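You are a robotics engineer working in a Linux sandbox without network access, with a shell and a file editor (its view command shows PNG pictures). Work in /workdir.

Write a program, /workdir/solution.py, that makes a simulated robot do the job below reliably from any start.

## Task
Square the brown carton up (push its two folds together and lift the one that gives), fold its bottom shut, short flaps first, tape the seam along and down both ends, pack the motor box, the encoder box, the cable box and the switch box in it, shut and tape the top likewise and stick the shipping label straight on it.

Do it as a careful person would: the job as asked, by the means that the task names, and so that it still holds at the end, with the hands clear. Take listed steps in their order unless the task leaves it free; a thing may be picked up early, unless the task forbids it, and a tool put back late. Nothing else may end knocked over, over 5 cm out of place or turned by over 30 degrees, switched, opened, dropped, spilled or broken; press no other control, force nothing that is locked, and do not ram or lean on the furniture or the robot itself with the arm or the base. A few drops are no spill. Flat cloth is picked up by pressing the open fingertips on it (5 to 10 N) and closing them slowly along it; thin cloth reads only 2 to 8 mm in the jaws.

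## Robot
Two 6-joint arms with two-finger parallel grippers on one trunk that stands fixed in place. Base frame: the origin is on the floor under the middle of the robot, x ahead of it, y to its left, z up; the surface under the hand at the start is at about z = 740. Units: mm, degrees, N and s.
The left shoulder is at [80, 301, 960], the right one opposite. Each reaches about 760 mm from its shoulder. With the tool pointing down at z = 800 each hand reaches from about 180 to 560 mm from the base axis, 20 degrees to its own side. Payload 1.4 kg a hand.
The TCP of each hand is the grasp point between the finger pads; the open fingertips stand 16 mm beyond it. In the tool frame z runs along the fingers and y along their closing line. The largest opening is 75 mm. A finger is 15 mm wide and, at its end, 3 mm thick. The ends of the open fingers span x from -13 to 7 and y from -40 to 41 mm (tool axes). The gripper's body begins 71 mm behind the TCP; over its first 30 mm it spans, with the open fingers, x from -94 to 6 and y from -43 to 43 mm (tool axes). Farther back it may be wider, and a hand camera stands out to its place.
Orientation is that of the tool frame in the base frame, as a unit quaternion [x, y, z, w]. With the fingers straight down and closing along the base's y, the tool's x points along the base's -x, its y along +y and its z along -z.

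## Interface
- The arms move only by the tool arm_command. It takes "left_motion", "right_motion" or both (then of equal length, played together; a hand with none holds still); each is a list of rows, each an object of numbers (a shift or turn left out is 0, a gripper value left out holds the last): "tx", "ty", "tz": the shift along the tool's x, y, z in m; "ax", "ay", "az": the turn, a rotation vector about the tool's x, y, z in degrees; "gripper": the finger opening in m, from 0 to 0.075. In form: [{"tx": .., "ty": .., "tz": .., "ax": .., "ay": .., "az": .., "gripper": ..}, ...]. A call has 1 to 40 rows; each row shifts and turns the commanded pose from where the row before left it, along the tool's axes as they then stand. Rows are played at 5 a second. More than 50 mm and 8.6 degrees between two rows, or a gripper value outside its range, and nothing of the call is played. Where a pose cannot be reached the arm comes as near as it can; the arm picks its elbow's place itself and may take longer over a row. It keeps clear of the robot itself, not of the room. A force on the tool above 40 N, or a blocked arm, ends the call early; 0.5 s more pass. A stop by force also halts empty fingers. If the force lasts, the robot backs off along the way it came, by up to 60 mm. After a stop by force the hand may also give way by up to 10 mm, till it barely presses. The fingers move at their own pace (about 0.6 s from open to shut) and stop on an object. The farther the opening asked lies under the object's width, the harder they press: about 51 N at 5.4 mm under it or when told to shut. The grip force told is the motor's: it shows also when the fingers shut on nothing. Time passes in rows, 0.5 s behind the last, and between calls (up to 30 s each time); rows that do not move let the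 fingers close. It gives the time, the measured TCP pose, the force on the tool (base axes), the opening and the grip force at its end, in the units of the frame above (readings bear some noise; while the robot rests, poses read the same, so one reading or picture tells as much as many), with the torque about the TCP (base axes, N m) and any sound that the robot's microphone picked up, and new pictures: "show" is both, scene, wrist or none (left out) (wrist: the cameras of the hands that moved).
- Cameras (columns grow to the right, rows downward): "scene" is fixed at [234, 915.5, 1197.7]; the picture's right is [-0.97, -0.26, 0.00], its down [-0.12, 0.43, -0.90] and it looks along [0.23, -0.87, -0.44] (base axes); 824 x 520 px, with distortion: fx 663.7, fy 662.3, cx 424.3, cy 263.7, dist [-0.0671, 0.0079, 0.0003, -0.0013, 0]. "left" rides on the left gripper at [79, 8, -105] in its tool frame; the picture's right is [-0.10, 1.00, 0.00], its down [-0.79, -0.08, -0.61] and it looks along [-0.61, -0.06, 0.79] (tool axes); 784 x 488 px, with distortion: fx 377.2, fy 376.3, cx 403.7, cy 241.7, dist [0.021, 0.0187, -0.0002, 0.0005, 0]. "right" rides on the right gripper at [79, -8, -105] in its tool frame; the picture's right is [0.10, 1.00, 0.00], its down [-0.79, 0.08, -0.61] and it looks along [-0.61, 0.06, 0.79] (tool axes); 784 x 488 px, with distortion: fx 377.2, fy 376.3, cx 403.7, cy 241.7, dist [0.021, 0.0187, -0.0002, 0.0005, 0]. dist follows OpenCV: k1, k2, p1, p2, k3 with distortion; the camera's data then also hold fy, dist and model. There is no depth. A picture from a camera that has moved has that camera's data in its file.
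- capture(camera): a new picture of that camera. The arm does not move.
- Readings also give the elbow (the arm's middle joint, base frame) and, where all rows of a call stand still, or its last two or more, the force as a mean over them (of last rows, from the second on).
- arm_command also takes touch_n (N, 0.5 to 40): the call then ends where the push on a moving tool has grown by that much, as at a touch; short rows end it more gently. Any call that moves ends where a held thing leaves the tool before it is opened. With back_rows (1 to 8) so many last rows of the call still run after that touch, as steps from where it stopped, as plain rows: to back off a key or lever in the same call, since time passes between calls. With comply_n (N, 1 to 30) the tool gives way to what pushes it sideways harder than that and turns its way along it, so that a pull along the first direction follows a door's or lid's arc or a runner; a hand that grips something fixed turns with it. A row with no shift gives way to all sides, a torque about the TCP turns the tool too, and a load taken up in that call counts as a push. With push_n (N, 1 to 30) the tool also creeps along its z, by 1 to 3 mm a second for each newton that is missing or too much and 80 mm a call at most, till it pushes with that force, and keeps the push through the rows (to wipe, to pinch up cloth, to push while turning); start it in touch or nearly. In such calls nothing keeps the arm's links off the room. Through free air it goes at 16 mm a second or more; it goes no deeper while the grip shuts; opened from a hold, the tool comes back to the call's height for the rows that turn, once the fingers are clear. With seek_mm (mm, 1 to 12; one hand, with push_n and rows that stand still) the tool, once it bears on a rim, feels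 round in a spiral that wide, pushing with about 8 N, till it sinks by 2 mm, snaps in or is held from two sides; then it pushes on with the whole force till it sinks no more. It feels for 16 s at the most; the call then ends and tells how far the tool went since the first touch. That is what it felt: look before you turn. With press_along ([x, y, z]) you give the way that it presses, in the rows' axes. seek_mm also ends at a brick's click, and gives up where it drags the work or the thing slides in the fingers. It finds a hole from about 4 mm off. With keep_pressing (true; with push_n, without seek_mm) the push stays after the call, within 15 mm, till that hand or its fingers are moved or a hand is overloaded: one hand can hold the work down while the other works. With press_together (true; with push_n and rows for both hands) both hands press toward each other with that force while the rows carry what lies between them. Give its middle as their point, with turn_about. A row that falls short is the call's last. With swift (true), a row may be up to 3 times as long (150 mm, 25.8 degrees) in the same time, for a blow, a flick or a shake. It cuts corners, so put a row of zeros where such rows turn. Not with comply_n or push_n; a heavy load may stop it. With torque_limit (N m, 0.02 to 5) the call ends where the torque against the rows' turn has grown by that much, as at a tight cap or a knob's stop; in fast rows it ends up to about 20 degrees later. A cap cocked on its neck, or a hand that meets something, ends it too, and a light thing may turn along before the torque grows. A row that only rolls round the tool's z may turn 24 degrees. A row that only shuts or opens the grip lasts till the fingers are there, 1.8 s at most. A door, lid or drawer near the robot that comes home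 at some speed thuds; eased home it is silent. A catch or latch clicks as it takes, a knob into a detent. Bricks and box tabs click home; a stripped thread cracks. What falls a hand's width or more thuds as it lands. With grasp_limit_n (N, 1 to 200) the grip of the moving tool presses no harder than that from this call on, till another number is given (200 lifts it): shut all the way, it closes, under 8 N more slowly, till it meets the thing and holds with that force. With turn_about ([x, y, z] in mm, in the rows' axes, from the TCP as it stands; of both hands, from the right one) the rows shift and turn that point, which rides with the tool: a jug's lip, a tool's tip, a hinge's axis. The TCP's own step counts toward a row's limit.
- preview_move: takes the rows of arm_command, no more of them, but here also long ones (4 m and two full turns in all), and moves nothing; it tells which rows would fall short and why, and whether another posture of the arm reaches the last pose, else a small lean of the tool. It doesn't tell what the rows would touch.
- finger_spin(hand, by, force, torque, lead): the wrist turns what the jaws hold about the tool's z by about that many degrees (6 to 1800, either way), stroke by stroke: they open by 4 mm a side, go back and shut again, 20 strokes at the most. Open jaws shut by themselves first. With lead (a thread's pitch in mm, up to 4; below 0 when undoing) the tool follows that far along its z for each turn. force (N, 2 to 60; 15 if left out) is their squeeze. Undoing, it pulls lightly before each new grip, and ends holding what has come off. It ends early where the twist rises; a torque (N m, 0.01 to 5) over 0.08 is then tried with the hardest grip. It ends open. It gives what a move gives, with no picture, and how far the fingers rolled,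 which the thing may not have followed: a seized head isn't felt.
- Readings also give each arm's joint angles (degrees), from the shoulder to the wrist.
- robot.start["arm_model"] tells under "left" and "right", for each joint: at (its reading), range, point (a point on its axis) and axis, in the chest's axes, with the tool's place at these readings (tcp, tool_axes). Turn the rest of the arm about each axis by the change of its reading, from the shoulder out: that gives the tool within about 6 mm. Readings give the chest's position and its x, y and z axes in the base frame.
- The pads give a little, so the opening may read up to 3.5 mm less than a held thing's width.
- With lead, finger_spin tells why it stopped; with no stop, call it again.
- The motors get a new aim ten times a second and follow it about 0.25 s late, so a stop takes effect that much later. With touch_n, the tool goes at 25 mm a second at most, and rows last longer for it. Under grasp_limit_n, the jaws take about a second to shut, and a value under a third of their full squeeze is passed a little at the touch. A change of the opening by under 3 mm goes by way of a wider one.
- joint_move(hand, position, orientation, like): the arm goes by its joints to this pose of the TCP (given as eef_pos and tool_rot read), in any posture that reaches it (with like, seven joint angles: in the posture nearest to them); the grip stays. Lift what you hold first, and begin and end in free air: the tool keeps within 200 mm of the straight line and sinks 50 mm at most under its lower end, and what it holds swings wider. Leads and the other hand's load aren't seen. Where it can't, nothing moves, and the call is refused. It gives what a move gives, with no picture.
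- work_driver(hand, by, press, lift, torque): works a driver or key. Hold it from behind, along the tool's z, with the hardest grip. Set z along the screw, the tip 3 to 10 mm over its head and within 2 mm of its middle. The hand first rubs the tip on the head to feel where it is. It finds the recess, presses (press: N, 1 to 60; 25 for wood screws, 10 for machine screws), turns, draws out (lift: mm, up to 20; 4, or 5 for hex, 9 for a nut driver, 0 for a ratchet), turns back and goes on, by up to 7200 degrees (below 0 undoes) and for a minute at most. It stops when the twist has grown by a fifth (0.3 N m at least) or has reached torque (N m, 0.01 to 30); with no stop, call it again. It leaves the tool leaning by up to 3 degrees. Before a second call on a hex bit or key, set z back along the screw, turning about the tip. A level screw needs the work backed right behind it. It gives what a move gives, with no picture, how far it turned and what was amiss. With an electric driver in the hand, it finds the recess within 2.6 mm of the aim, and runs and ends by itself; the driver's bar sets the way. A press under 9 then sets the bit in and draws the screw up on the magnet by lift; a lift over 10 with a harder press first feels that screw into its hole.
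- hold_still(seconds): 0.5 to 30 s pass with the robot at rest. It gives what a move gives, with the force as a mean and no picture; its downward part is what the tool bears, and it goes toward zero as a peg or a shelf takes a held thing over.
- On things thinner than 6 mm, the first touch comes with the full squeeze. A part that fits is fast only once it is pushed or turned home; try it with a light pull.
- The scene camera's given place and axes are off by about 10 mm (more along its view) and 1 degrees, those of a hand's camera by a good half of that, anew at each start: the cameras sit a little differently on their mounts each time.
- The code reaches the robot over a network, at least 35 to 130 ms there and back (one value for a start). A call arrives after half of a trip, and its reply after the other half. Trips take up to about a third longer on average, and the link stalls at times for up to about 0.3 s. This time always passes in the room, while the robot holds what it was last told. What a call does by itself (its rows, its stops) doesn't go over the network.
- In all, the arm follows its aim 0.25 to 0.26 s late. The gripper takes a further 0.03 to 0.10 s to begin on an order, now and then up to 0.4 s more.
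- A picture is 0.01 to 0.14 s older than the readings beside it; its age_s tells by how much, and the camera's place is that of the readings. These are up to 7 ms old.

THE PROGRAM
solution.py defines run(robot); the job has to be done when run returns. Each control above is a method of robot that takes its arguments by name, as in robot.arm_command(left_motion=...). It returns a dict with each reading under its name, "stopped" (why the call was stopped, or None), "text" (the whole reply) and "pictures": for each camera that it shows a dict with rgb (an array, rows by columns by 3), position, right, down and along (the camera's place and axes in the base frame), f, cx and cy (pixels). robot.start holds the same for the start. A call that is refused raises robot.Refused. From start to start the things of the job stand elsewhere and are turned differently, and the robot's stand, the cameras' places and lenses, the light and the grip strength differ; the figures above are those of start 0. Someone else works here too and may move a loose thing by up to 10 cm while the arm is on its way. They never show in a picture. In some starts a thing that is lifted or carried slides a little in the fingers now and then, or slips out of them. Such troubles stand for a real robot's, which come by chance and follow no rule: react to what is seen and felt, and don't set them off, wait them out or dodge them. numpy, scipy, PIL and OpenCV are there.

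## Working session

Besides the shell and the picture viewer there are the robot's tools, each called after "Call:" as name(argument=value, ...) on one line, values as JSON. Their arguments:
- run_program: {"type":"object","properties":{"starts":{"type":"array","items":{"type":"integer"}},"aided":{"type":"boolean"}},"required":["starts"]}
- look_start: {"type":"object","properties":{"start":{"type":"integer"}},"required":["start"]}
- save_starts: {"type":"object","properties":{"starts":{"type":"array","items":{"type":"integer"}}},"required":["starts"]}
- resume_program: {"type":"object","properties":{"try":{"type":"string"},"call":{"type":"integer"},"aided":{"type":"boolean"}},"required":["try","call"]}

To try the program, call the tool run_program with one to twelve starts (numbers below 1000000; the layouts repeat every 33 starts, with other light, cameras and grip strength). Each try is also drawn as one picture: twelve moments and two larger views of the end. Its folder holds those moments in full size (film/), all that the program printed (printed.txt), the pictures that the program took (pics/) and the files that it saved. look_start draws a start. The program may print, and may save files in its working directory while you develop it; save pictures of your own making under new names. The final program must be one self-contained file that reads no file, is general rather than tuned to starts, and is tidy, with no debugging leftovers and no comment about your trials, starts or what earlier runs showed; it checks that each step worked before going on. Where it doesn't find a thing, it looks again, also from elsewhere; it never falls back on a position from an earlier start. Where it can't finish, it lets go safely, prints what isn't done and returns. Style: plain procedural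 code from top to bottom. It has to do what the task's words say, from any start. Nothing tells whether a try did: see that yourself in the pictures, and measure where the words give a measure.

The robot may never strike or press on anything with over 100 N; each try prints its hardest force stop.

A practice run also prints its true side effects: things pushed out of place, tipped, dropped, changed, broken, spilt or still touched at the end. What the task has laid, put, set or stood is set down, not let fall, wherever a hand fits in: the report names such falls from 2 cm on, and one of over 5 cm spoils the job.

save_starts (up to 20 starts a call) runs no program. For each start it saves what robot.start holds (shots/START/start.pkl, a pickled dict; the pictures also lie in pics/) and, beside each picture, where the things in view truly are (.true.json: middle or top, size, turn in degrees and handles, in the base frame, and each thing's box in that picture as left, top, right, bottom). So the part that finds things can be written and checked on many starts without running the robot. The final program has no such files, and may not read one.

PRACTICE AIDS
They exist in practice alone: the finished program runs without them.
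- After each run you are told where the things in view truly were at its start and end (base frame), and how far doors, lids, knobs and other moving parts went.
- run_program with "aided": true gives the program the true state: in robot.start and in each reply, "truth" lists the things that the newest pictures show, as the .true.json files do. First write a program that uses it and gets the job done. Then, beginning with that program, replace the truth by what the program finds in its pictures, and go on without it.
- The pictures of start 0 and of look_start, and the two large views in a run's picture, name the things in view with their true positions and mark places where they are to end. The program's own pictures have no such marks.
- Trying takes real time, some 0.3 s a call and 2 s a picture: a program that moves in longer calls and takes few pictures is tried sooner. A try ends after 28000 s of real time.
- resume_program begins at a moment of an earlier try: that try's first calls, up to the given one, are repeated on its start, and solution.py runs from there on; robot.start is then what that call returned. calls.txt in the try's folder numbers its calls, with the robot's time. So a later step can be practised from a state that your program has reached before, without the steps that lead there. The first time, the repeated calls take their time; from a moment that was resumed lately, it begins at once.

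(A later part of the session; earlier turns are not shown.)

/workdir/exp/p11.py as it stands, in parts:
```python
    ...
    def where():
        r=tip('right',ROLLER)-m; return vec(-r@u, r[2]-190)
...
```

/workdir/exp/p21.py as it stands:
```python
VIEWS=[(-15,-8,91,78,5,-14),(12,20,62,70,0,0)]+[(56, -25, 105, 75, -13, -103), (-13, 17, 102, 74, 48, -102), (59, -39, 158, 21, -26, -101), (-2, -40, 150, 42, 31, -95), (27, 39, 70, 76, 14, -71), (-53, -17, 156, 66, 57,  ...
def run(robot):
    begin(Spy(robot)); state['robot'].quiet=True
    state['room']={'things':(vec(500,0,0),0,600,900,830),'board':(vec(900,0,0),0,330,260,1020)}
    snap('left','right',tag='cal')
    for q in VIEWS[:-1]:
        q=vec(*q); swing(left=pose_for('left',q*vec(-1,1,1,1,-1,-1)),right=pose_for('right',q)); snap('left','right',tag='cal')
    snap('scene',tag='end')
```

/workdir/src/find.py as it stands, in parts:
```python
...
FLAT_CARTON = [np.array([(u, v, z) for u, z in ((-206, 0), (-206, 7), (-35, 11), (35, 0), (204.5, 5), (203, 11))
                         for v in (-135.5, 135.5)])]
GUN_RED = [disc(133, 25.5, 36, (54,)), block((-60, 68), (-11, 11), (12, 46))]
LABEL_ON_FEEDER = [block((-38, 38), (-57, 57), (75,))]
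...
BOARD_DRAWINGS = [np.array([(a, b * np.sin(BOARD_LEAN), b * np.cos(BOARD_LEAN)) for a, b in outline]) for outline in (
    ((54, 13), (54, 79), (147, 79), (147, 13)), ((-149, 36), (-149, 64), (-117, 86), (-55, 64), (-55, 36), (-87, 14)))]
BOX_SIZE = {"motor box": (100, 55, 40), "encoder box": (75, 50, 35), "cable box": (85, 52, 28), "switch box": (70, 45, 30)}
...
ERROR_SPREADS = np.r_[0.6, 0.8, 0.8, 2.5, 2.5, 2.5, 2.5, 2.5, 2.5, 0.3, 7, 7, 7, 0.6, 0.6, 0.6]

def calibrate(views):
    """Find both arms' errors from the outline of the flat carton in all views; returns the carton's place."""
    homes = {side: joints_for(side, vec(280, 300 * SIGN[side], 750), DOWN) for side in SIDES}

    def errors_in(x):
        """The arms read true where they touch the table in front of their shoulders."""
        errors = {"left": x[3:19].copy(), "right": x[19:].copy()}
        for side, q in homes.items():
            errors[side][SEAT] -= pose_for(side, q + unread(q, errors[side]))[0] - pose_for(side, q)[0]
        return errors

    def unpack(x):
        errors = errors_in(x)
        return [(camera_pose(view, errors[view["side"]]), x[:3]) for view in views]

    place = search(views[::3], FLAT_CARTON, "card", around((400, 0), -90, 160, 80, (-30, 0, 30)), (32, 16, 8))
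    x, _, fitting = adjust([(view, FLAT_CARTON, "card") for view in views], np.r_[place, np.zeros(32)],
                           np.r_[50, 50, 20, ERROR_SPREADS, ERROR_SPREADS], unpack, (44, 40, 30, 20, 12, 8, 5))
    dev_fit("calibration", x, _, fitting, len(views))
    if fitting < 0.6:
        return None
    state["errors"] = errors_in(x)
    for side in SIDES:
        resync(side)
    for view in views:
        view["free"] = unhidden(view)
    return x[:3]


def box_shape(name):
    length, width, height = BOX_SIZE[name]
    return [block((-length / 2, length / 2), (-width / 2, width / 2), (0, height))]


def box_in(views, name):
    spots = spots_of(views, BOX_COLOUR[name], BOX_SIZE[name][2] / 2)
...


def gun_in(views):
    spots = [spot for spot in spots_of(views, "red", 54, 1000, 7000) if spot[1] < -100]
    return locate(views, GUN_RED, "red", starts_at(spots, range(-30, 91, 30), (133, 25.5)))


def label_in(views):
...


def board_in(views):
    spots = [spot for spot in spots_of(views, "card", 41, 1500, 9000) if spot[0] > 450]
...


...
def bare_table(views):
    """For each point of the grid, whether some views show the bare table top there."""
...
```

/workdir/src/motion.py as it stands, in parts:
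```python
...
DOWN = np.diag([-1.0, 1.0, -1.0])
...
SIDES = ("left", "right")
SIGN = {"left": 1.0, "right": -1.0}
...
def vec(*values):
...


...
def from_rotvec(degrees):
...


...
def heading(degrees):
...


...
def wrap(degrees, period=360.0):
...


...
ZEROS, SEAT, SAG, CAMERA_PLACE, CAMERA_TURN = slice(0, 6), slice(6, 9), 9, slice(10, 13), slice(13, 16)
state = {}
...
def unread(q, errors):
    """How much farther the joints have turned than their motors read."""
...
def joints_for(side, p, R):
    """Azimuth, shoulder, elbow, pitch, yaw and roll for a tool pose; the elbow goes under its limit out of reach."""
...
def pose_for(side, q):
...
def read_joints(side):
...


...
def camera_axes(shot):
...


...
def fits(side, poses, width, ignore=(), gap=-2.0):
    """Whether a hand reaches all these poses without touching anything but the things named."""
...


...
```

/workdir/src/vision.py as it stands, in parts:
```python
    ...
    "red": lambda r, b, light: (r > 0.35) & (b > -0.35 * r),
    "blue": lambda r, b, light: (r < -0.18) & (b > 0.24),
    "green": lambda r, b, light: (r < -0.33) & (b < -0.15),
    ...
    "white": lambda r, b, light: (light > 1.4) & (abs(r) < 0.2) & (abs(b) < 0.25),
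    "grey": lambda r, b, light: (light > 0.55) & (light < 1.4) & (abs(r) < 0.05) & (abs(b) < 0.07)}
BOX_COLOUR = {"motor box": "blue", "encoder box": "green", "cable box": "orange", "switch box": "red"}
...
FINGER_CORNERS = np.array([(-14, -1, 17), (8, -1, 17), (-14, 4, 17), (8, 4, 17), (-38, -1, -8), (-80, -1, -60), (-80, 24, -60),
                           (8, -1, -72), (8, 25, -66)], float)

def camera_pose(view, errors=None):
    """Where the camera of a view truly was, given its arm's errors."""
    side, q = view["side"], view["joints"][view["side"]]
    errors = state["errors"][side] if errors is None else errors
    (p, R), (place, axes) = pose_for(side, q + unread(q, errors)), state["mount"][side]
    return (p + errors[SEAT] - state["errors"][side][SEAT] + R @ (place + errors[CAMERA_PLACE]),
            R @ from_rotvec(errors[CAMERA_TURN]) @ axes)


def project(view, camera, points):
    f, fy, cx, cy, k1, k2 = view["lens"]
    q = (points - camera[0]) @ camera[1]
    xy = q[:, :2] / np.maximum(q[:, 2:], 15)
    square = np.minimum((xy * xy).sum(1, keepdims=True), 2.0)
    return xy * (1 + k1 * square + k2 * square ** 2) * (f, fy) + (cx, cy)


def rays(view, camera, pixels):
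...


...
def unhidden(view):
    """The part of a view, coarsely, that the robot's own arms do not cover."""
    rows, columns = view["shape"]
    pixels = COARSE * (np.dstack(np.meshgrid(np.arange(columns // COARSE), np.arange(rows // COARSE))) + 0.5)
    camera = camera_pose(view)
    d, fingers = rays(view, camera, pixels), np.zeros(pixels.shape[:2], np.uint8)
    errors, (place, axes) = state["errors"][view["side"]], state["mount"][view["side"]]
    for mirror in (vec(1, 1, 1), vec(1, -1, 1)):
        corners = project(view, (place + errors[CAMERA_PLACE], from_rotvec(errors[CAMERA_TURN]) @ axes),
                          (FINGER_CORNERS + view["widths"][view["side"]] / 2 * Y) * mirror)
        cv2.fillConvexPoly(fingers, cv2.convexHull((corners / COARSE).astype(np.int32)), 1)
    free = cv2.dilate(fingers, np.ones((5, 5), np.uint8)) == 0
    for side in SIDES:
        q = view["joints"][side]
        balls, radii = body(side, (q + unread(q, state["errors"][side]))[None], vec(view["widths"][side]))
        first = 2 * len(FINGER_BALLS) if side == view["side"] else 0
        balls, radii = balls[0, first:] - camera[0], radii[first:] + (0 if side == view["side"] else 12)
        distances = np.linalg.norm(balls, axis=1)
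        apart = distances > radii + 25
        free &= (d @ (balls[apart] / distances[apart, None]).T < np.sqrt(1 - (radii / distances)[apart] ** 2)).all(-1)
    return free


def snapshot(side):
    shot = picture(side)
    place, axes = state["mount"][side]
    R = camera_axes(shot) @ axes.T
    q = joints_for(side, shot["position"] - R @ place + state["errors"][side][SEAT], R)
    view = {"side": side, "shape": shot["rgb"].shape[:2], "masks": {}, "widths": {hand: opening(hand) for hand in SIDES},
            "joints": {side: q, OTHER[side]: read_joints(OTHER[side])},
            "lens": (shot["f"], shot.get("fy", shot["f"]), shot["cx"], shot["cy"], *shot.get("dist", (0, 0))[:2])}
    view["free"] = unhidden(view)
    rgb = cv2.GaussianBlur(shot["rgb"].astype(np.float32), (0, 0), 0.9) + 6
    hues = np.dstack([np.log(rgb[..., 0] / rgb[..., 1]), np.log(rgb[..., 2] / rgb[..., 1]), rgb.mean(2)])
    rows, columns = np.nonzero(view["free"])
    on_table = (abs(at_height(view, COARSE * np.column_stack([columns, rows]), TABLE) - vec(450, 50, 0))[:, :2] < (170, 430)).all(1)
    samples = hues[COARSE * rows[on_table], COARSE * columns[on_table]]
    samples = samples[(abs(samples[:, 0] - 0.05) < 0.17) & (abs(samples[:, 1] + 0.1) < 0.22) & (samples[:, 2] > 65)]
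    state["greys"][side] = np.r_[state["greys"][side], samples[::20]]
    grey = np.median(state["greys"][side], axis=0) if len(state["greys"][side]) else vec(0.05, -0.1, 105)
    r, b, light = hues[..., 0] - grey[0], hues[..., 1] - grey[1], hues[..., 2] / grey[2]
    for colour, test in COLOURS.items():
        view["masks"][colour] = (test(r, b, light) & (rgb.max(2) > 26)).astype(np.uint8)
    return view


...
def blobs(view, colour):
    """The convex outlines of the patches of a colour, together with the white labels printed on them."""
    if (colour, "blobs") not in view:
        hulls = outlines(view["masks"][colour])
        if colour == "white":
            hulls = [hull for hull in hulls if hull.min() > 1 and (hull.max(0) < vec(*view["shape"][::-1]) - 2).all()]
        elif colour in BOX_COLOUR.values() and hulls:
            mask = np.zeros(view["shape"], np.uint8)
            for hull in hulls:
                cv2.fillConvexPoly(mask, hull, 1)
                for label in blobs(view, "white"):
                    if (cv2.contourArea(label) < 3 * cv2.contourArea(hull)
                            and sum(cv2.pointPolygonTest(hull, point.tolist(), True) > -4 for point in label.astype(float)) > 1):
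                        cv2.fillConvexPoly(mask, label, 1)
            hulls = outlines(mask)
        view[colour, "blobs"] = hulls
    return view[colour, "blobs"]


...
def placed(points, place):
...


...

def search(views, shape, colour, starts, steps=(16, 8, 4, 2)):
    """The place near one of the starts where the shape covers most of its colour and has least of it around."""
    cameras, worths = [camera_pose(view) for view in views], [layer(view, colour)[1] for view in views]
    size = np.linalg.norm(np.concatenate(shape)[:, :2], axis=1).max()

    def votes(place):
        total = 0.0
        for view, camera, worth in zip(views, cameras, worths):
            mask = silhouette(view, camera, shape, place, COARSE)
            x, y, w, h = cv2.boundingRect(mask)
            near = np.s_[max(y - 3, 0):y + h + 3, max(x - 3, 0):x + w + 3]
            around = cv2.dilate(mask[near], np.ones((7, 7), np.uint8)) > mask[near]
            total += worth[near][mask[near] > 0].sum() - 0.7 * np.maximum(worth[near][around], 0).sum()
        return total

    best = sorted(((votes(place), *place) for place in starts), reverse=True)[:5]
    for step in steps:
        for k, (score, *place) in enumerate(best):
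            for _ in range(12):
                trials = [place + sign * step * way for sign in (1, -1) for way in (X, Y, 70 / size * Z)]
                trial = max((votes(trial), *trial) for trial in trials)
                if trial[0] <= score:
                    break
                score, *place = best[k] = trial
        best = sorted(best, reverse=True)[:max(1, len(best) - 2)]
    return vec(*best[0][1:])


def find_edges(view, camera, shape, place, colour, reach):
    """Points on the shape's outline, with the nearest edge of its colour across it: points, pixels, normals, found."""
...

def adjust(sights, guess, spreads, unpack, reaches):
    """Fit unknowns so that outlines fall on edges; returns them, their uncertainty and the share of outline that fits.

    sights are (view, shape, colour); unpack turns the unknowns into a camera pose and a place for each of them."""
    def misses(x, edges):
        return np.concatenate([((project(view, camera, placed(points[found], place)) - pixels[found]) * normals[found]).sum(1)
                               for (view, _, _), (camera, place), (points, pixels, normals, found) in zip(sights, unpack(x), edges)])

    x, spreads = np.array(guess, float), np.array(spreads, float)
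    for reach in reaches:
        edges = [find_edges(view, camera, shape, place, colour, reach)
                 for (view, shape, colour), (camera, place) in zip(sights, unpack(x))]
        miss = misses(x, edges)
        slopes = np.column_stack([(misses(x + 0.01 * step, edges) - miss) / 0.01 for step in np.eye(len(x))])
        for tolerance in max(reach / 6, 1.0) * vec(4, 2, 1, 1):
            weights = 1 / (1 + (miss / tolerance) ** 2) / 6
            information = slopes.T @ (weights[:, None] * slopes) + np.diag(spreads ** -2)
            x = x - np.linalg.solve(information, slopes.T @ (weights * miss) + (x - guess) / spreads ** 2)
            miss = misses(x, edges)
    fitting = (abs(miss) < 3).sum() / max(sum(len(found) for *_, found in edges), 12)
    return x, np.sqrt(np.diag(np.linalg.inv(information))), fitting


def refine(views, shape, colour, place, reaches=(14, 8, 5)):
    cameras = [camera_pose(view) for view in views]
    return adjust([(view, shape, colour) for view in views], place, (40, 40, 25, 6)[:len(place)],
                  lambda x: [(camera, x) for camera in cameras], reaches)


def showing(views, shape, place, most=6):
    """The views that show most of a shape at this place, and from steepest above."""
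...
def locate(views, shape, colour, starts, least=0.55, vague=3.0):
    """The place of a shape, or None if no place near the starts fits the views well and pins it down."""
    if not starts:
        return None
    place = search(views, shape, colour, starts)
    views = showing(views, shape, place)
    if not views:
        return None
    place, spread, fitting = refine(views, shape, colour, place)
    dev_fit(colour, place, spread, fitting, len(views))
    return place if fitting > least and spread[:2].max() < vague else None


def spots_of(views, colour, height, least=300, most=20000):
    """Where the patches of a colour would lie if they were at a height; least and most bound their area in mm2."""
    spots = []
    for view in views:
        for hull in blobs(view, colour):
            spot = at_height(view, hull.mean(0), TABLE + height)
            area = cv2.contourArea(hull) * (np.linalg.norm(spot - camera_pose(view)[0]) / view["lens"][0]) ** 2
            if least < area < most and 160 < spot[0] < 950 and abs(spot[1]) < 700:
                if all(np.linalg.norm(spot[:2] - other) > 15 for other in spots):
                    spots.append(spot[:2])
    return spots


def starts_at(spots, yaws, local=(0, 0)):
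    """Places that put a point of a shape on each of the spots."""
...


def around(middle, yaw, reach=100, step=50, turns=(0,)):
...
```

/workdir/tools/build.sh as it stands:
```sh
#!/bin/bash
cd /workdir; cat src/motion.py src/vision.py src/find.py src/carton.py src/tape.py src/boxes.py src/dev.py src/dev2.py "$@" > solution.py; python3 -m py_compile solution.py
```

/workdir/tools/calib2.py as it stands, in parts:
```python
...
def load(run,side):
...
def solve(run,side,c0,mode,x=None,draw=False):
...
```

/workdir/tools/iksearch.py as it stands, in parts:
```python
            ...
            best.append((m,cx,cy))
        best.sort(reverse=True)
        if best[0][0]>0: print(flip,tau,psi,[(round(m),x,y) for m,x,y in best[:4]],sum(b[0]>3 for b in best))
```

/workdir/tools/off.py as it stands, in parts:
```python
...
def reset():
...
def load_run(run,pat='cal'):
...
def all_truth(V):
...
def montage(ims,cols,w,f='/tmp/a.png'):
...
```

View /tmp/a.png

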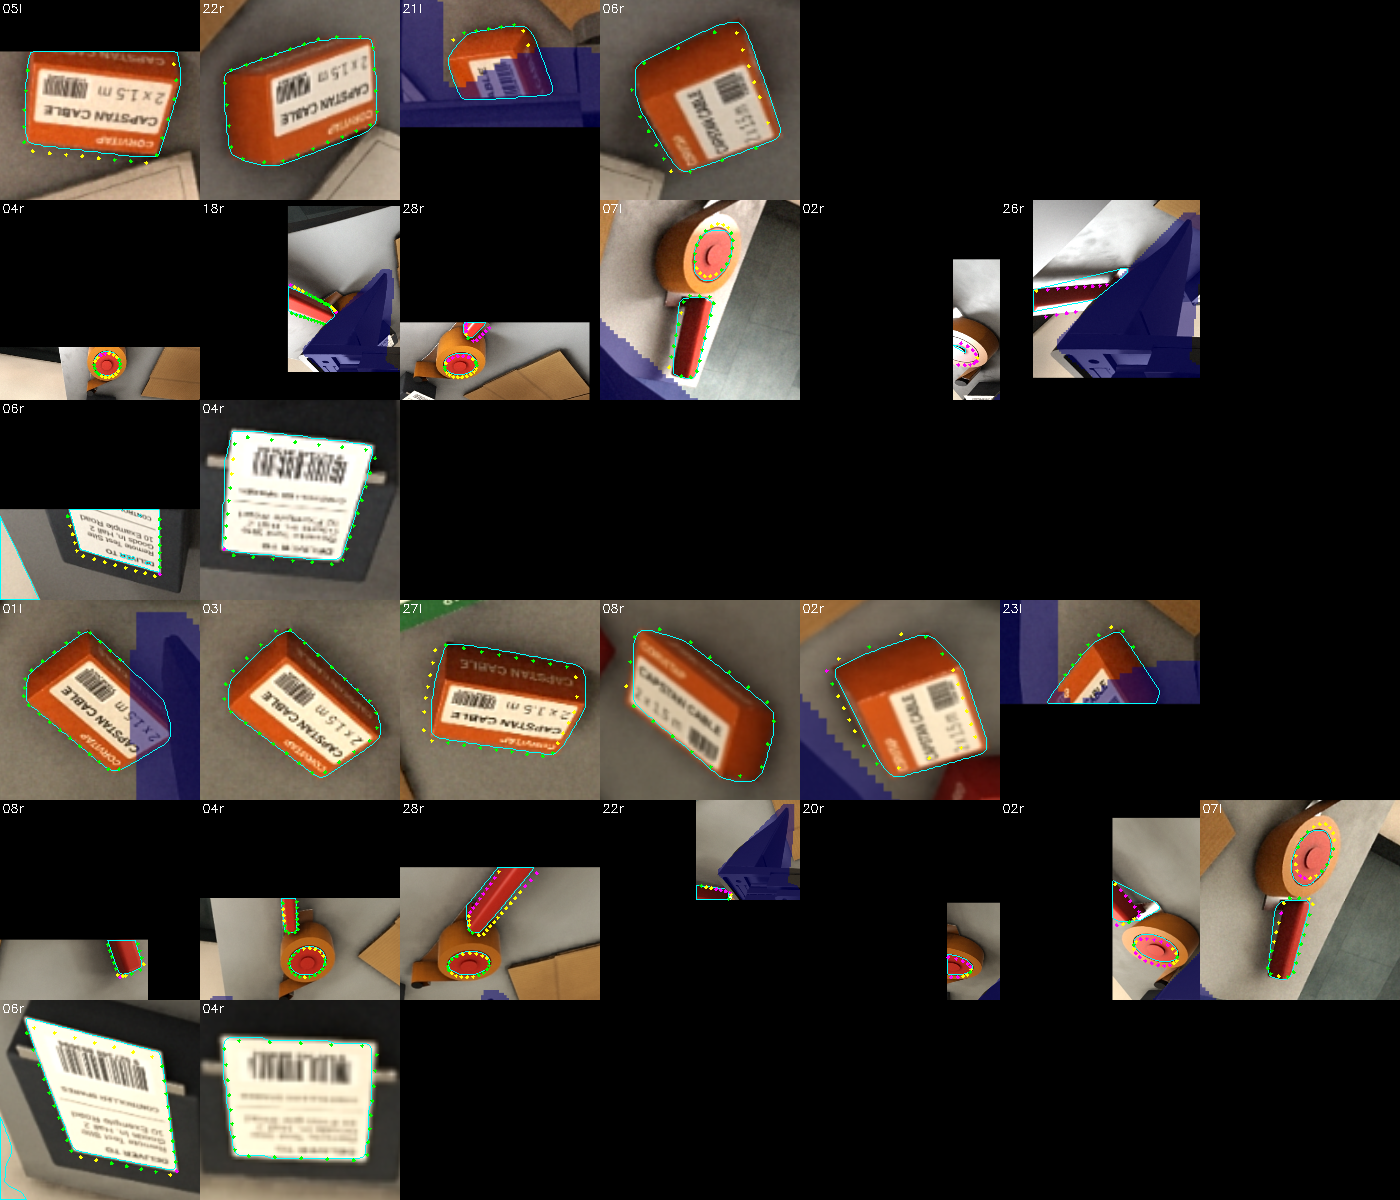

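```bash
cd /workdir; cat > /tmp/g1.py <<'E'
exec(open('/workdir/tools/off.py').read())
def apex(mask,px):
    n,lab,st,_=cv2.connectedComponentsWithStats(cv2.morphologyEx(mask,cv2.MORPH_OPEN,np.ones((3,3),np.uint8)))
    x,y=px.astype(int); x0,y0=x-55,y-55; sub=lab[y0:y+75,x0:x+55]; k=np.bincount(sub[-1][sub[-1]>0]).argmax(); r,c=np.nonzero(sub==k)
    if r.min()==0: return None
    return vec(c[r<r.min()+4].mean()+x0,r.min()+y0)
R={s:[] for s in SIDES}; ims=[]
for s in range(33):
    st=pickle.load(open(f'/workdir/shots/{s}/start.pkl','rb')); state['reading']=st
    for side in SIDES:
        shot=st['pictures'][side]; p,Rr=pose_for(side,read_joints(side)); cam=Rr.T@(shot['position']-p),Rr.T@camera_axes(shot)
        v={'lens':(shot['f'],shot['fy'],shot['cx'],shot['cy'],*shot['dist'][:2])}
        g=cv2.GaussianBlur(shot['rgb'].astype(np.float32),(0,0),.9).mean(2); o=[]
        for px in project(v,cam,np.array([(7,-39,16),(7,39,16)],float)):
            x,y=px.astype(int); bg=np.median(g[y-50:y-20,x-40:x+40]); a=apex((g<(bg+40)/2).astype('uint8'),px) if bg>75 else None
            if a is not None:
                d=rays(v,cam,a); o.append(cam[0]+d*(16-cam[0][2])/d[2])
        if len(o)==2: R[side].append(np.r_[o[0][:2],o[1][:2],cam[0]])
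for side in SIDES:
    A=np.array(R[side]); print(side,len(A),np.median(A,0),A.mean(0),A.std(0),'sep',(A[:,3]-A[:,1]).mean())
ERR=pickle.load(open('/tmp/err.pkl','rb'))
for s in ERR:
    reset(); V=load_run(f'082_start{s}')
    for side in SIDES:
        W=[v for v in V if v['side']==side]; g=np.median([cv2.GaussianBlur(v['rgb'].astype(np.float32),(0,0),.9).mean(2)+6 for v in W],0)/np.median(state['greys'][side][:,2])
        e=ERR[s][side]; pl,ax=state['mount'][side]; cam=(pl+e[CAMERA_PLACE],from_rotvec(e[CAMERA_TURN])@ax); o=[]
        for px in project(W[0],cam,np.array([(7,-39,16),(7,39,16)],float)):
            a=apex((g<.65).astype('uint8'),px); d=rays(W[0],cam,a); o.append(cam[0]+d*(16-cam[0][2])/d[2])
            x,y=a.astype(int); im=cv2.resize(cv2.cvtColor(np.clip(g[y-15:y+45,x-25:x+25]*130,0,255).astype('uint8'),cv2.COLOR_GRAY2BGR),None,fx=3,fy=3); cv2.circle(im,(int(3*(a[0]-x+25.5)),46),2,(0,0,255),-1); ims.append(im)
        print(s,side,o[0][:2],o[1][:2],e[10:])
montage(ims,8,150)
E
python3 /tmp/g1.py
```

```text
left 14 [   5.7  -40.8    5.6   36.8   78.9    7.4 -104.5] [   6.4  -43.1    8.2   34.2   79.1    7.7 -104.4] [6.1 6.5 6.9 8.  0.7 0.8 0.4] sep 77.30721361004002
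right 25 [   6.6  -38.9    7.9   39.6   79.2   -7.7 -104.8] [   6.9  -39.9    7.2   38.6   79.1   -7.8 -104.6] [5.5 4.3 4.8 7.  0.7 0.3 0.6] sep 78.50419698798612
4 left [  5.5 -39.8] [ 5.4 41.5] [-3.3 -2.3  1.7 -0.3 -0.4  0.1]
4 right [  7.7 -40.5] [ 7.8 38.9] [ 5.4  1.6  2.4 -0.6 -0.7 -0.2]
8 left [  6.2 -39. ] [ 6. 42.] [ 3.5 -1.1 -5.2  0.5  0.3 -0. ]
8 right [  7.1 -44. ] [ 7.1 37.1] [ 4.6  2.8 -9.8  0.1 -0.7 -0.2]
0 left [  5.1 -40.1] [ 6.1 41.3] [ 7.2 -1.7  2.5 -0.1 -0.3  0. ]
0 right [  8.2 -41.4] [ 7.8 36.7] [ 2.  -3.1 -1.2 -1.  -0.1 -0. ]
6 left [  6.4 -40.2] [ 6.4 39.9] [ -1.2   1.4 -11.2   0.3  -0.3   0. ]
6 right [  6.6 -41.3] [ 6.9 40.6] [10.2 -6.7 -8.8  0.2 -0.7 -0.1]
```

View /tmp/a.png

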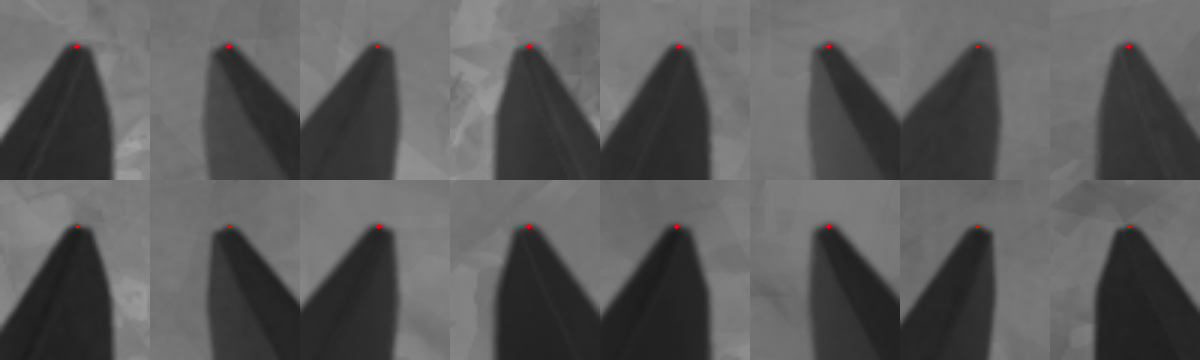

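```bash
cd /workdir; python3 - <<'E'
s=open('src/vision.py').read()
s=s.replace('''    "grey": lambda''','''    "dark": lambda r, b, light: light < 0.65,
    "grey": lambda''')
s=s.replace('''(test(r, b, light) & (rgb.max(2) > 26)).astype(np.uint8)''','''(test(r, b, light) & ((rgb.max(2) > 26) | (colour == "dark"))).astype(np.uint8)''')
old=s[s.index('def camera_pose('):s.index('def project(')]
new='''def mount_of(side, errors):
    place, axes = state["mount"][side]
    return place + errors[CAMERA_PLACE], from_rotvec(errors[CAMERA_TURN]) @ axes


def camera_pose(view, errors=None):
    """Where the camera of a view truly was, given its arm's errors."""
    side, q = view["side"], view["joints"][view["side"]]
    errors = state["errors"][side] if errors is None else errors
    key = errors.tobytes()
    if view.get("errors") != key:
        (p, R), (place, axes) = pose_for(side, q + unread(q, errors)), mount_of(side, errors)
        view.update(errors=key, camera=(p + errors[SEAT] - state["errors"][side][SEAT] + R @ place, R @ axes))
    return view["camera"]


'''
s=s.replace(old,new)
s=s.replace('''    errors, (place, axes) = state["errors"][view["side"]], state["mount"][view["side"]]
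    for mirror in (vec(1, 1, 1), vec(1, -1, 1)):
        corners = project(view, (place + errors[CAMERA_PLACE], from_rotvec(errors[CAMERA_TURN]) @ axes),
                          (FINGER_CORNERS + view["widths"][view["side"]] / 2 * Y) * mirror)''','''    mount = mount_of(view["side"], state["errors"][view["side"]])
    for mirror in (vec(1, 1, 1), vec(1, -1, 1)):
        corners = project(view, mount, (FINGER_CORNERS + view["widths"][view["side"]] / 2 * Y) * mirror)''')
old=s[s.index('def adjust('):s.index('def refine(')]
new='''def adjust(sights, guess, spreads, unpack, reaches, more_misses=lambda x: (), first=None):
    """Fit unknowns so that outlines fall on edges; returns them, their uncertainty and the share of outline that fits.

    sights are (view, shape, colour); unpack turns the unknowns into a camera pose and a place for each of them."""
    def misses(x, edges):
        return np.concatenate([((project(view, camera, placed(points[found], place)) - pixels[found]) * normals[found]).sum(1)
                               for (view, _, _), (camera, place), (points, pixels, normals, found) in zip(sights, unpack(x), edges)]
                              + [more_misses(x)])

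    x, spreads = np.array(guess if first is None else first, float), np.array(spreads, float)
    for reach in reaches:
        edges = [find_edges(view, camera, shape, place, colour, reach)
                 for (view, shape, colour), (camera, place) in zip(sights, unpack(x))]
        miss = misses(x, edges)
        on_outline = np.arange(len(miss)) < len(miss) - len(more_misses(x))
        slopes = np.column_stack([(misses(x + 0.01 * step, edges) - miss) / 0.01 for step in np.eye(len(x))])
        for tolerance in max(reach / 6, 1.0) * vec(4, 2, 1, 1):
            weights = np.where(on_outline, 1 / (1 + (miss / tolerance) ** 2) / 6, 1)
            information = slopes.T @ (weights[:, None] * slopes) + np.diag(spreads ** -2)
            x = x - np.linalg.solve(information, slopes.T @ (weights * miss) + (x - guess) / spreads ** 2)
            miss = misses(x, edges)
    fitting = (abs(miss[on_outline]) < 3.5).sum() / max(sum(len(found) for *_, found in edges), 12)
    return x, np.sqrt(np.diag(np.linalg.inv(information))), fitting


'''
s=s.replace(old,new)
s=s.replace('''    """The place near one of the starts where the shape covers most of its colour and has least of it around."""''','''    """Places near the starts, best first, where the shape covers most of its colour and has least of it around."""''')
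s=s.replace('''    best = sorted(((votes(place), *place) for place in starts), reverse=True)[:5]
    for step in steps:''','''    best = sorted(((votes(place), *place) for place in starts), reverse=True)[:10]
    for step in steps:''')
s=s.replace('''        best = sorted(best, reverse=True)[:max(1, len(best) - 2)]
    return vec(*best[0][1:])''','''        best.sort(reverse=True)
        best = [one for k, one in enumerate(best) if all(np.abs(np.subtract(one, other)[1:]).max() > 2 * step for other in best[:k])][:5]
    return [vec(*place) for _, *place in best]''')
s=s.replace('steps=(16, 8, 4, 2)):\n    """Places','steps=(16, 8, 4)):\n    """Places')
old=s[s.index('    if not starts:\n        return None'):s.index('def spots_of')]
new='''    for place in search(views, shape, colour, starts):
        best_views = showing(views, shape, place)
        if best_views:
            place, spread, fitting = refine(best_views, shape, colour, place)
            dev_fit(colour, place, spread, fitting, len(best_views))
            if fitting > least and spread[:2].max() < vague:
                return place
    return None


'''
s=s.replace(old,new)
s=s.replace('''                    if (cv2.contourArea(label) < 3 * cv2.contourArea(hull)
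                            and sum(cv2.pointPolygonTest(hull, point.tolist(), True) > -4 for point in label.astype(float)) > 1):''','''                    touching = sum(cv2.pointPolygonTest(hull, point.tolist(), True) > -4 for point in label.astype(float))
                    if touching > 1 and cv2.contourArea(label) < 3 * cv2.contourArea(hull):''')
s=s.replace('''    "blue": lambda''','''    "gun red": lambda r, b, light: (r > 0.35) & (b > -0.35 * r),
    "blue": lambda''')
open('src/vision.py','w').write(s)

s=open('src/find.py').read()
old=s[s.index('def calibrate('):s.index('def box_shape')]
new='''FINGER_ENDS = np.array([(6.8, -40.2, 16), (6.8, 40.2, 16)])


def finger_ends(views):
    """The pixels at which one hand's views show the ends of its open fingers."""
    dark = (np.mean([view["masks"]["dark"] for view in views], axis=0) > 0.6).astype(np.uint8)
    patches, ends = cv2.connectedComponents(cv2.morphologyEx(dark, cv2.MORPH_OPEN, np.ones((3, 3), np.uint8)))[1], []
    for x, y in project(views[0], state["mount"][views[0]["side"]], FINGER_ENDS).astype(int):
        near = patches[y - 70:y + 70, x - 75:x + 75]
        rows, columns = np.nonzero(near == 1 + np.bincount(near[-1], minlength=2)[1:].argmax())
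        ends.append((x - 75 + columns[rows < rows[0] + 4].mean(), y - 70 + rows[0]))
    return np.array(ends)


def calibrate(views, things, first, reaches):
    """Fit both arms' errors, and the places of things (shape, colour, place, views), to the views.

    Returns the fitted unknowns, the places and the share of the outlines that fits."""
    homes = {side: joints_for(side, vec(280, 300 * SIGN[side], 750), DOWN) for side in SIDES}
    own = {side: [view for view in views if view["side"] == side] for side in SIDES}
    ends = {side: finger_ends(own[side]) for side in SIDES}

    def errors_in(x):
        """The arms read true where they touch the table in front of their shoulders."""
        errors = {"left": x[:16].copy(), "right": x[16:32].copy()}
        for side, q in homes.items():
            errors[side][SEAT] -= pose_for(side, q + unread(q, errors[side]))[0] - pose_for(side, q)[0]
        return errors

    def unpack(x):
        errors = errors_in(x)
        return [(camera_pose(view, errors[view["side"]]), place)
                for (*_, seen_in), place in zip(things, x[32:].reshape(-1, 3)) for view in seen_in]

    def finger_misses(x):
        return np.concatenate([project(own[side][0], mount_of(side, errors), FINGER_ENDS) - ends[side]
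                               for side, errors in zip(SIDES, (x[:16], x[16:32]))]).ravel()

    places = np.concatenate([place for _, _, place, _ in things])
    x, _, fitting = adjust([(view, shape, colour) for shape, colour, _, seen_in in things for view in seen_in],
                           np.r_[np.zeros(32), places], np.r_[ERROR_SPREADS, ERROR_SPREADS, np.full(len(places), 40)],
                           unpack, reaches, finger_misses, np.r_[first, places])
    dev_fit("calibration", x[:32], finger_misses(x), fitting, len(views))
    state["errors"] = errors_in(x)
    for side in SIDES:
        resync(side)
    for view in views:
        view["free"] = unhidden(view)
    return x[:32], x[32:].reshape(-1, 3), fitting


'''
s=s.replace('\n\n'+old,new).replace('"red", starts_at(spots, range','"gun red", starts_at(spots, range').replace('spots_of(views, "red", 54','spots_of(views, "gun red", 54')
open('src/find.py','w').write(s)
E
tools/build.sh exp/p21.py
cat > /tmp/f1.py <<'E'
exec(open('/workdir/tools/off.py').read())
resync=lambda s:None; ims=[]; ERR={}
for s in (4,8,0,6):
    reset(); t=time.time(); V=load_run(f'082_start{s}'); T=all_truth(V); c=T['brown carton']; true=vec(*(vec(*c['centre'])+85*heading(c['yaw']))[:2],c['yaw'])
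    def tm():
        global t; d=time.time()-t; t=time.time(); return f'{d:.1f}s'
    fit=[None]
    def dev_fit(w,p,sd,f,n): fit[0]=f'sd {np.round(sd,1)} share {f:.2f} n {n}'
    print(s,tm()); p=search(V[::3],FLAT_CARTON,'card',around((400,0),-90,160,80,(-30,0,30)),(32,16,8))[0]
    x,(p,),f=calibrate(V,[(FLAT_CARTON,'card',p,V)],np.zeros(32),(44,40,30,20,12,8,5)); print('flat',p-true,fit[0],tm())
    L=[('flat',FLAT_CARTON,'card',p,true,360)]
    for n in BOX_SIZE: L.append((n,box_shape(n),BOX_COLOUR[n],box_in(V,n),(*T[n]['centre'][:2],T[n]['yaw']),180))
    g=T['red tape gun']; L.append(('gun',GUN_RED,'gun red',gun_in(V),(*g['handles'][0][:2],g['yaw']),360)); print(' gun',fit[0])
    g=T['shipping label']; L.append(('label',LABEL_ON_FEEDER,'white',label_in(V),(*g['centre'][:2],g['yaw']),360)); print(' label',fit[0])
    L.append(('board',BOARD_DRAWINGS,'card',board_in(V),(0,0,0),360)); print(tm()); L=[l for l in L if l[3] is not None]
    e0=dict(state['errors']); x,P,f=calibrate(V,[(sh,c,p,V if n=='flat' else showing(V,sh,p,10)) for n,sh,c,p,*_ in L],x,(10,8,5)); print(fit[0],tm())
    for (n,sh,c,p,tr,per),q in zip(L,P): print(f'  {n:12s}',*[vec(a[0]-tr[0],a[1]-tr[1],wrap(a[2]-tr[2],per)) for a in (p,q)])
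    for side in SIDES: print(' ',e0[side],'\n ',state['errors'][side])
    ERR[s]=state['errors']
    m=bare_table(V).reshape(74,140); ims.append(cv2.cvtColor((m[::-1,::-1]*255).astype('uint8'),cv2.COLOR_GRAY2BGR))
pickle.dump(ERR,open('/tmp/err.pkl','wb'))
montage([cv2.resize(i,(560,296),interpolation=cv2.INTER_NEAREST) for i in ims],2,560)
E
python3 /tmp/f1.py
```

```text
4 9.1s
flat [-2.  -0.1  0.2] sd [ 0.2 -0.3 -0.6 -0.2 -0.2  0.5  0.5  0.1] share 0.93 n 28 4.3s
 gun sd [0.7 0.4 0.4] share 0.67 n 6
 label sd [1.1 0.7 1.2] share 1.00 n 2
13.5s
sd [ 0.1 -0.2 -0.3 -0.3 -0.6  0.3  0.7  0.2] share 0.92 n 28 2.6s
  flat         [-2.  -0.1  0.2] [-1.9 -0.5  0.2]
  motor box    [-2.1  3.6 -1.3] [-2.   3.2 -1.3]
  encoder box  [-2.6  3.4 -0.1] [-2.2  3.  -0.3]
  cable box    [-3.2  1.3  0.6] [-2.5  0.6  0.4]
  switch box   [-4.9  2.4 -0.6] [-4.9  2.5 -1.1]
  gun          [-6.2 -1.4 -0.5] [-6.2 -1.3 -0.7]
  label        [-6.6 -0.3  1.8] [-6.  -0.6  1.6]
  board        [702.4  20.7 -89.9] [702.8  20.3 -90.2]
  [ 0.1 -0.   0.4 -1.5 -0.7  1.9 -2.6  3.1  2.8 -0.4 -2.1 -3.3  2.6 -0.4 -0.6  0. ] 
  [ 0.  -0.   0.4 -1.6 -0.7  1.9 -2.4  3.2  3.5 -0.5 -2.3 -3.4  2.8 -0.4 -0.5  0. ]
  [-0.5 -0.4  0.7 -3.4  3.1 -2.1 -7.2 -8.1  1.4 -0.4  5.3  2.2  1.4 -0.5 -0.6 -0.3] 
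  [-0.5 -0.1  0.6 -3.2  3.  -2.2 -7.  -8.   1.8 -0.5  5.   2.3  1.8 -0.4 -0.6 -0.3]
8 13.4s
flat [-1.1 -0.1  0. ] sd [ 0.1 -0.3 -0.9 -0.   1.4  0.5 -0.1 -0.3] share 0.92 n 28 5.3s
 gun sd [0.8 1.2 0.7] share 0.78 n 5
 label sd [1.2 0.7 1.2] share 0.83 n 2
16.3s
sd [-0.7 -0.8 -0.  -0.8  0.2 -0.   0.5 -0.1] share 0.92 n 28 3.3s
  flat         [-1.1 -0.1  0. ] [-1.7 -0.3  0.2]
  motor box    [ 0.8  2.6 -0.7] [-0.   2.1 -0.5]
  encoder box  [-0.4  1.9 -0.6] [-1.5  1.2 -0.5]
  cable box    [ 0.8  0.7 -0.6] [-1.3  0.4 -0.1]
  switch box   [-1.3 -0.5 -1.9] [-2.5 -1.  -1.9]
  gun          [-4.1 -3.8  0.7] [-3.7 -4.1  1.2]
  label        [-0.6  0.4  0.7] [-1.1  0.4  0.5]
  board        [705.6 -29.2 -90.6] [705.1 -29.8 -90.3]
  [ 0.  -0.1  0.8  0.6  0.1 -0.8 10.4  1.9  2.7 -0.5  3.9 -3.4 -4.4  0.3  0.2 -0.4] 
  [-0.  -0.5  0.7  0.9  0.  -0.9  9.8  2.   1.3 -0.4  2.9 -3.4 -3.6  0.3  0.3 -0.3]
  [  0.2  -0.3   0.8   0.6  -0.4  -2.1   8.    0.6   0.   -0.7   4.2   7.4 -10.    0.4  -0.7   0.3] 
  [ 0.3 -0.4  0.6  0.9 -0.5 -2.   7.7  0.6  0.4 -0.6  3.5  7.5 -9.   0.5 -0.6  0.1]
0 12.8s
flat [-1.6  0.7  0.1] sd [-0.1 -0.8 -0.3  0.3 -0.5  0.4  1.3 -0.4] share 0.94 n 28 4.7s
 gun sd [0.6 0.6 0.4] share 0.74 n 6
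 label sd [0.9 0.6 0.9] share 1.00 n 2
16.0s
sd [-0.8 -0.8  0.6 -0.2 -1.4 -0.4  1.1 -0.1] share 0.91 n 28 1.7s
  flat         [-1.6  0.7  0.1] [-1.  -0.2  0.1]
  motor box    [1.7 4.7 0.3] [1.4 4.1 0.2]
  encoder box  [ 2.3  3.3 -0.5] [ 2.2  3.  -0.3]
  cable box    [1.3 2.6 0.2] [ 1.5  1.7 -0.3]
  switch box   [1.4 2.6 0.2] [ 1.2  2.  -0.1]
  gun          [-2.6 -3.4  2.2] [-5.2 -2.4  1.3]
  label        [-6.2  0.5 -0.5] [-8.  -2.2 -0.5]
  board        [661.9  96.1 -93. ] [662.   95.4 -92.8]
  [ 0.7 -0.   0.3  0.3 -4.7 -0.2  6.3 12.7 -0.1 -0.6  7.7 -2.2  3.6 -0.2 -0.3  0.4] 
  [ 0.8 -0.3  0.3  0.5 -4.7 -0.3  6.8 11.7  0.8 -0.4  6.8 -2.3  4.3 -0.3 -0.2  0.4]
  [-0.1 -1.   0.9 -0.1  0.6 -1.1  3.7 -2.  -0.6 -0.4  2.3 -0.6 -3.5 -0.7 -0.1 -0.2] 
  [-0.3 -1.2  0.6  0.4  0.5 -0.9  3.4 -0.6 -0.8 -0.3  1.9 -0.3 -3.2 -0.6 -0.1 -0.4]
6 12.5s
flat [-0.  -2.2 -0.3] sd [-0.   0.1  0.3 -0.3  1.2  0.2 -0.9  0. ] share 0.92 n 28 5.4s
 gun sd [0.6 0.5 0.3] share 0.86 n 6
 label sd [1.4 1.3 1.7] share 1.00 n 2
11.8s
sd [-0.4 -0.   0.5 -0.3  0.7 -0.3 -1.   0. ] share 0.90 n 28 2.0s
  flat         [-0.  -2.2 -0.3] [ 0.6 -3.1 -0.2]
  motor box    [ 2.2  0.  -0. ] [ 2.6 -0.6 -0.2]
  encoder box  [ 0.8 -5.  -2.9] [ 2.3 -5.3 -3. ]
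  cable box    [ 1.6 -1.7 -4. ] [ 2.6 -3.1 -1.4]
  switch box   [ 1.  -0.9  0.7] [ 2.1 -1.7  0.9]
  gun          [-2.  -3.1 -0. ] [-1.2 -3.3  0. ]
  label        [ 2.1 -4.6 -0.7] [ 2.2 -4.7 -0.3]
  board        [699.5  90.4 -90.8] [699.5  89.1 -90.6]
  [ -0.1  -0.5   1.4   2.7  -0.2   0.7  21.5   2.8   0.2  -0.5  -0.5   1.7 -11.4   0.4  -0.4   0.1] 
  [ -0.1  -0.6   1.6   2.6  -0.2   0.8  22.    2.1   1.4  -0.5  -0.7   1.5 -11.1   0.3  -0.4   0.1]
  [-0.3 -0.8  0.3  2.8  0.5 -2.9 12.9 -0.2 -5.3 -0.7  9.5 -6.  -7.8  0.2 -0.6  0.1] 
  [-0.3 -0.6  0.3  2.8  0.4 -2.9 13.9  0.4 -3.2 -0.7  9.3 -5.8 -7.6  0.3 -0.6  0. ]
```

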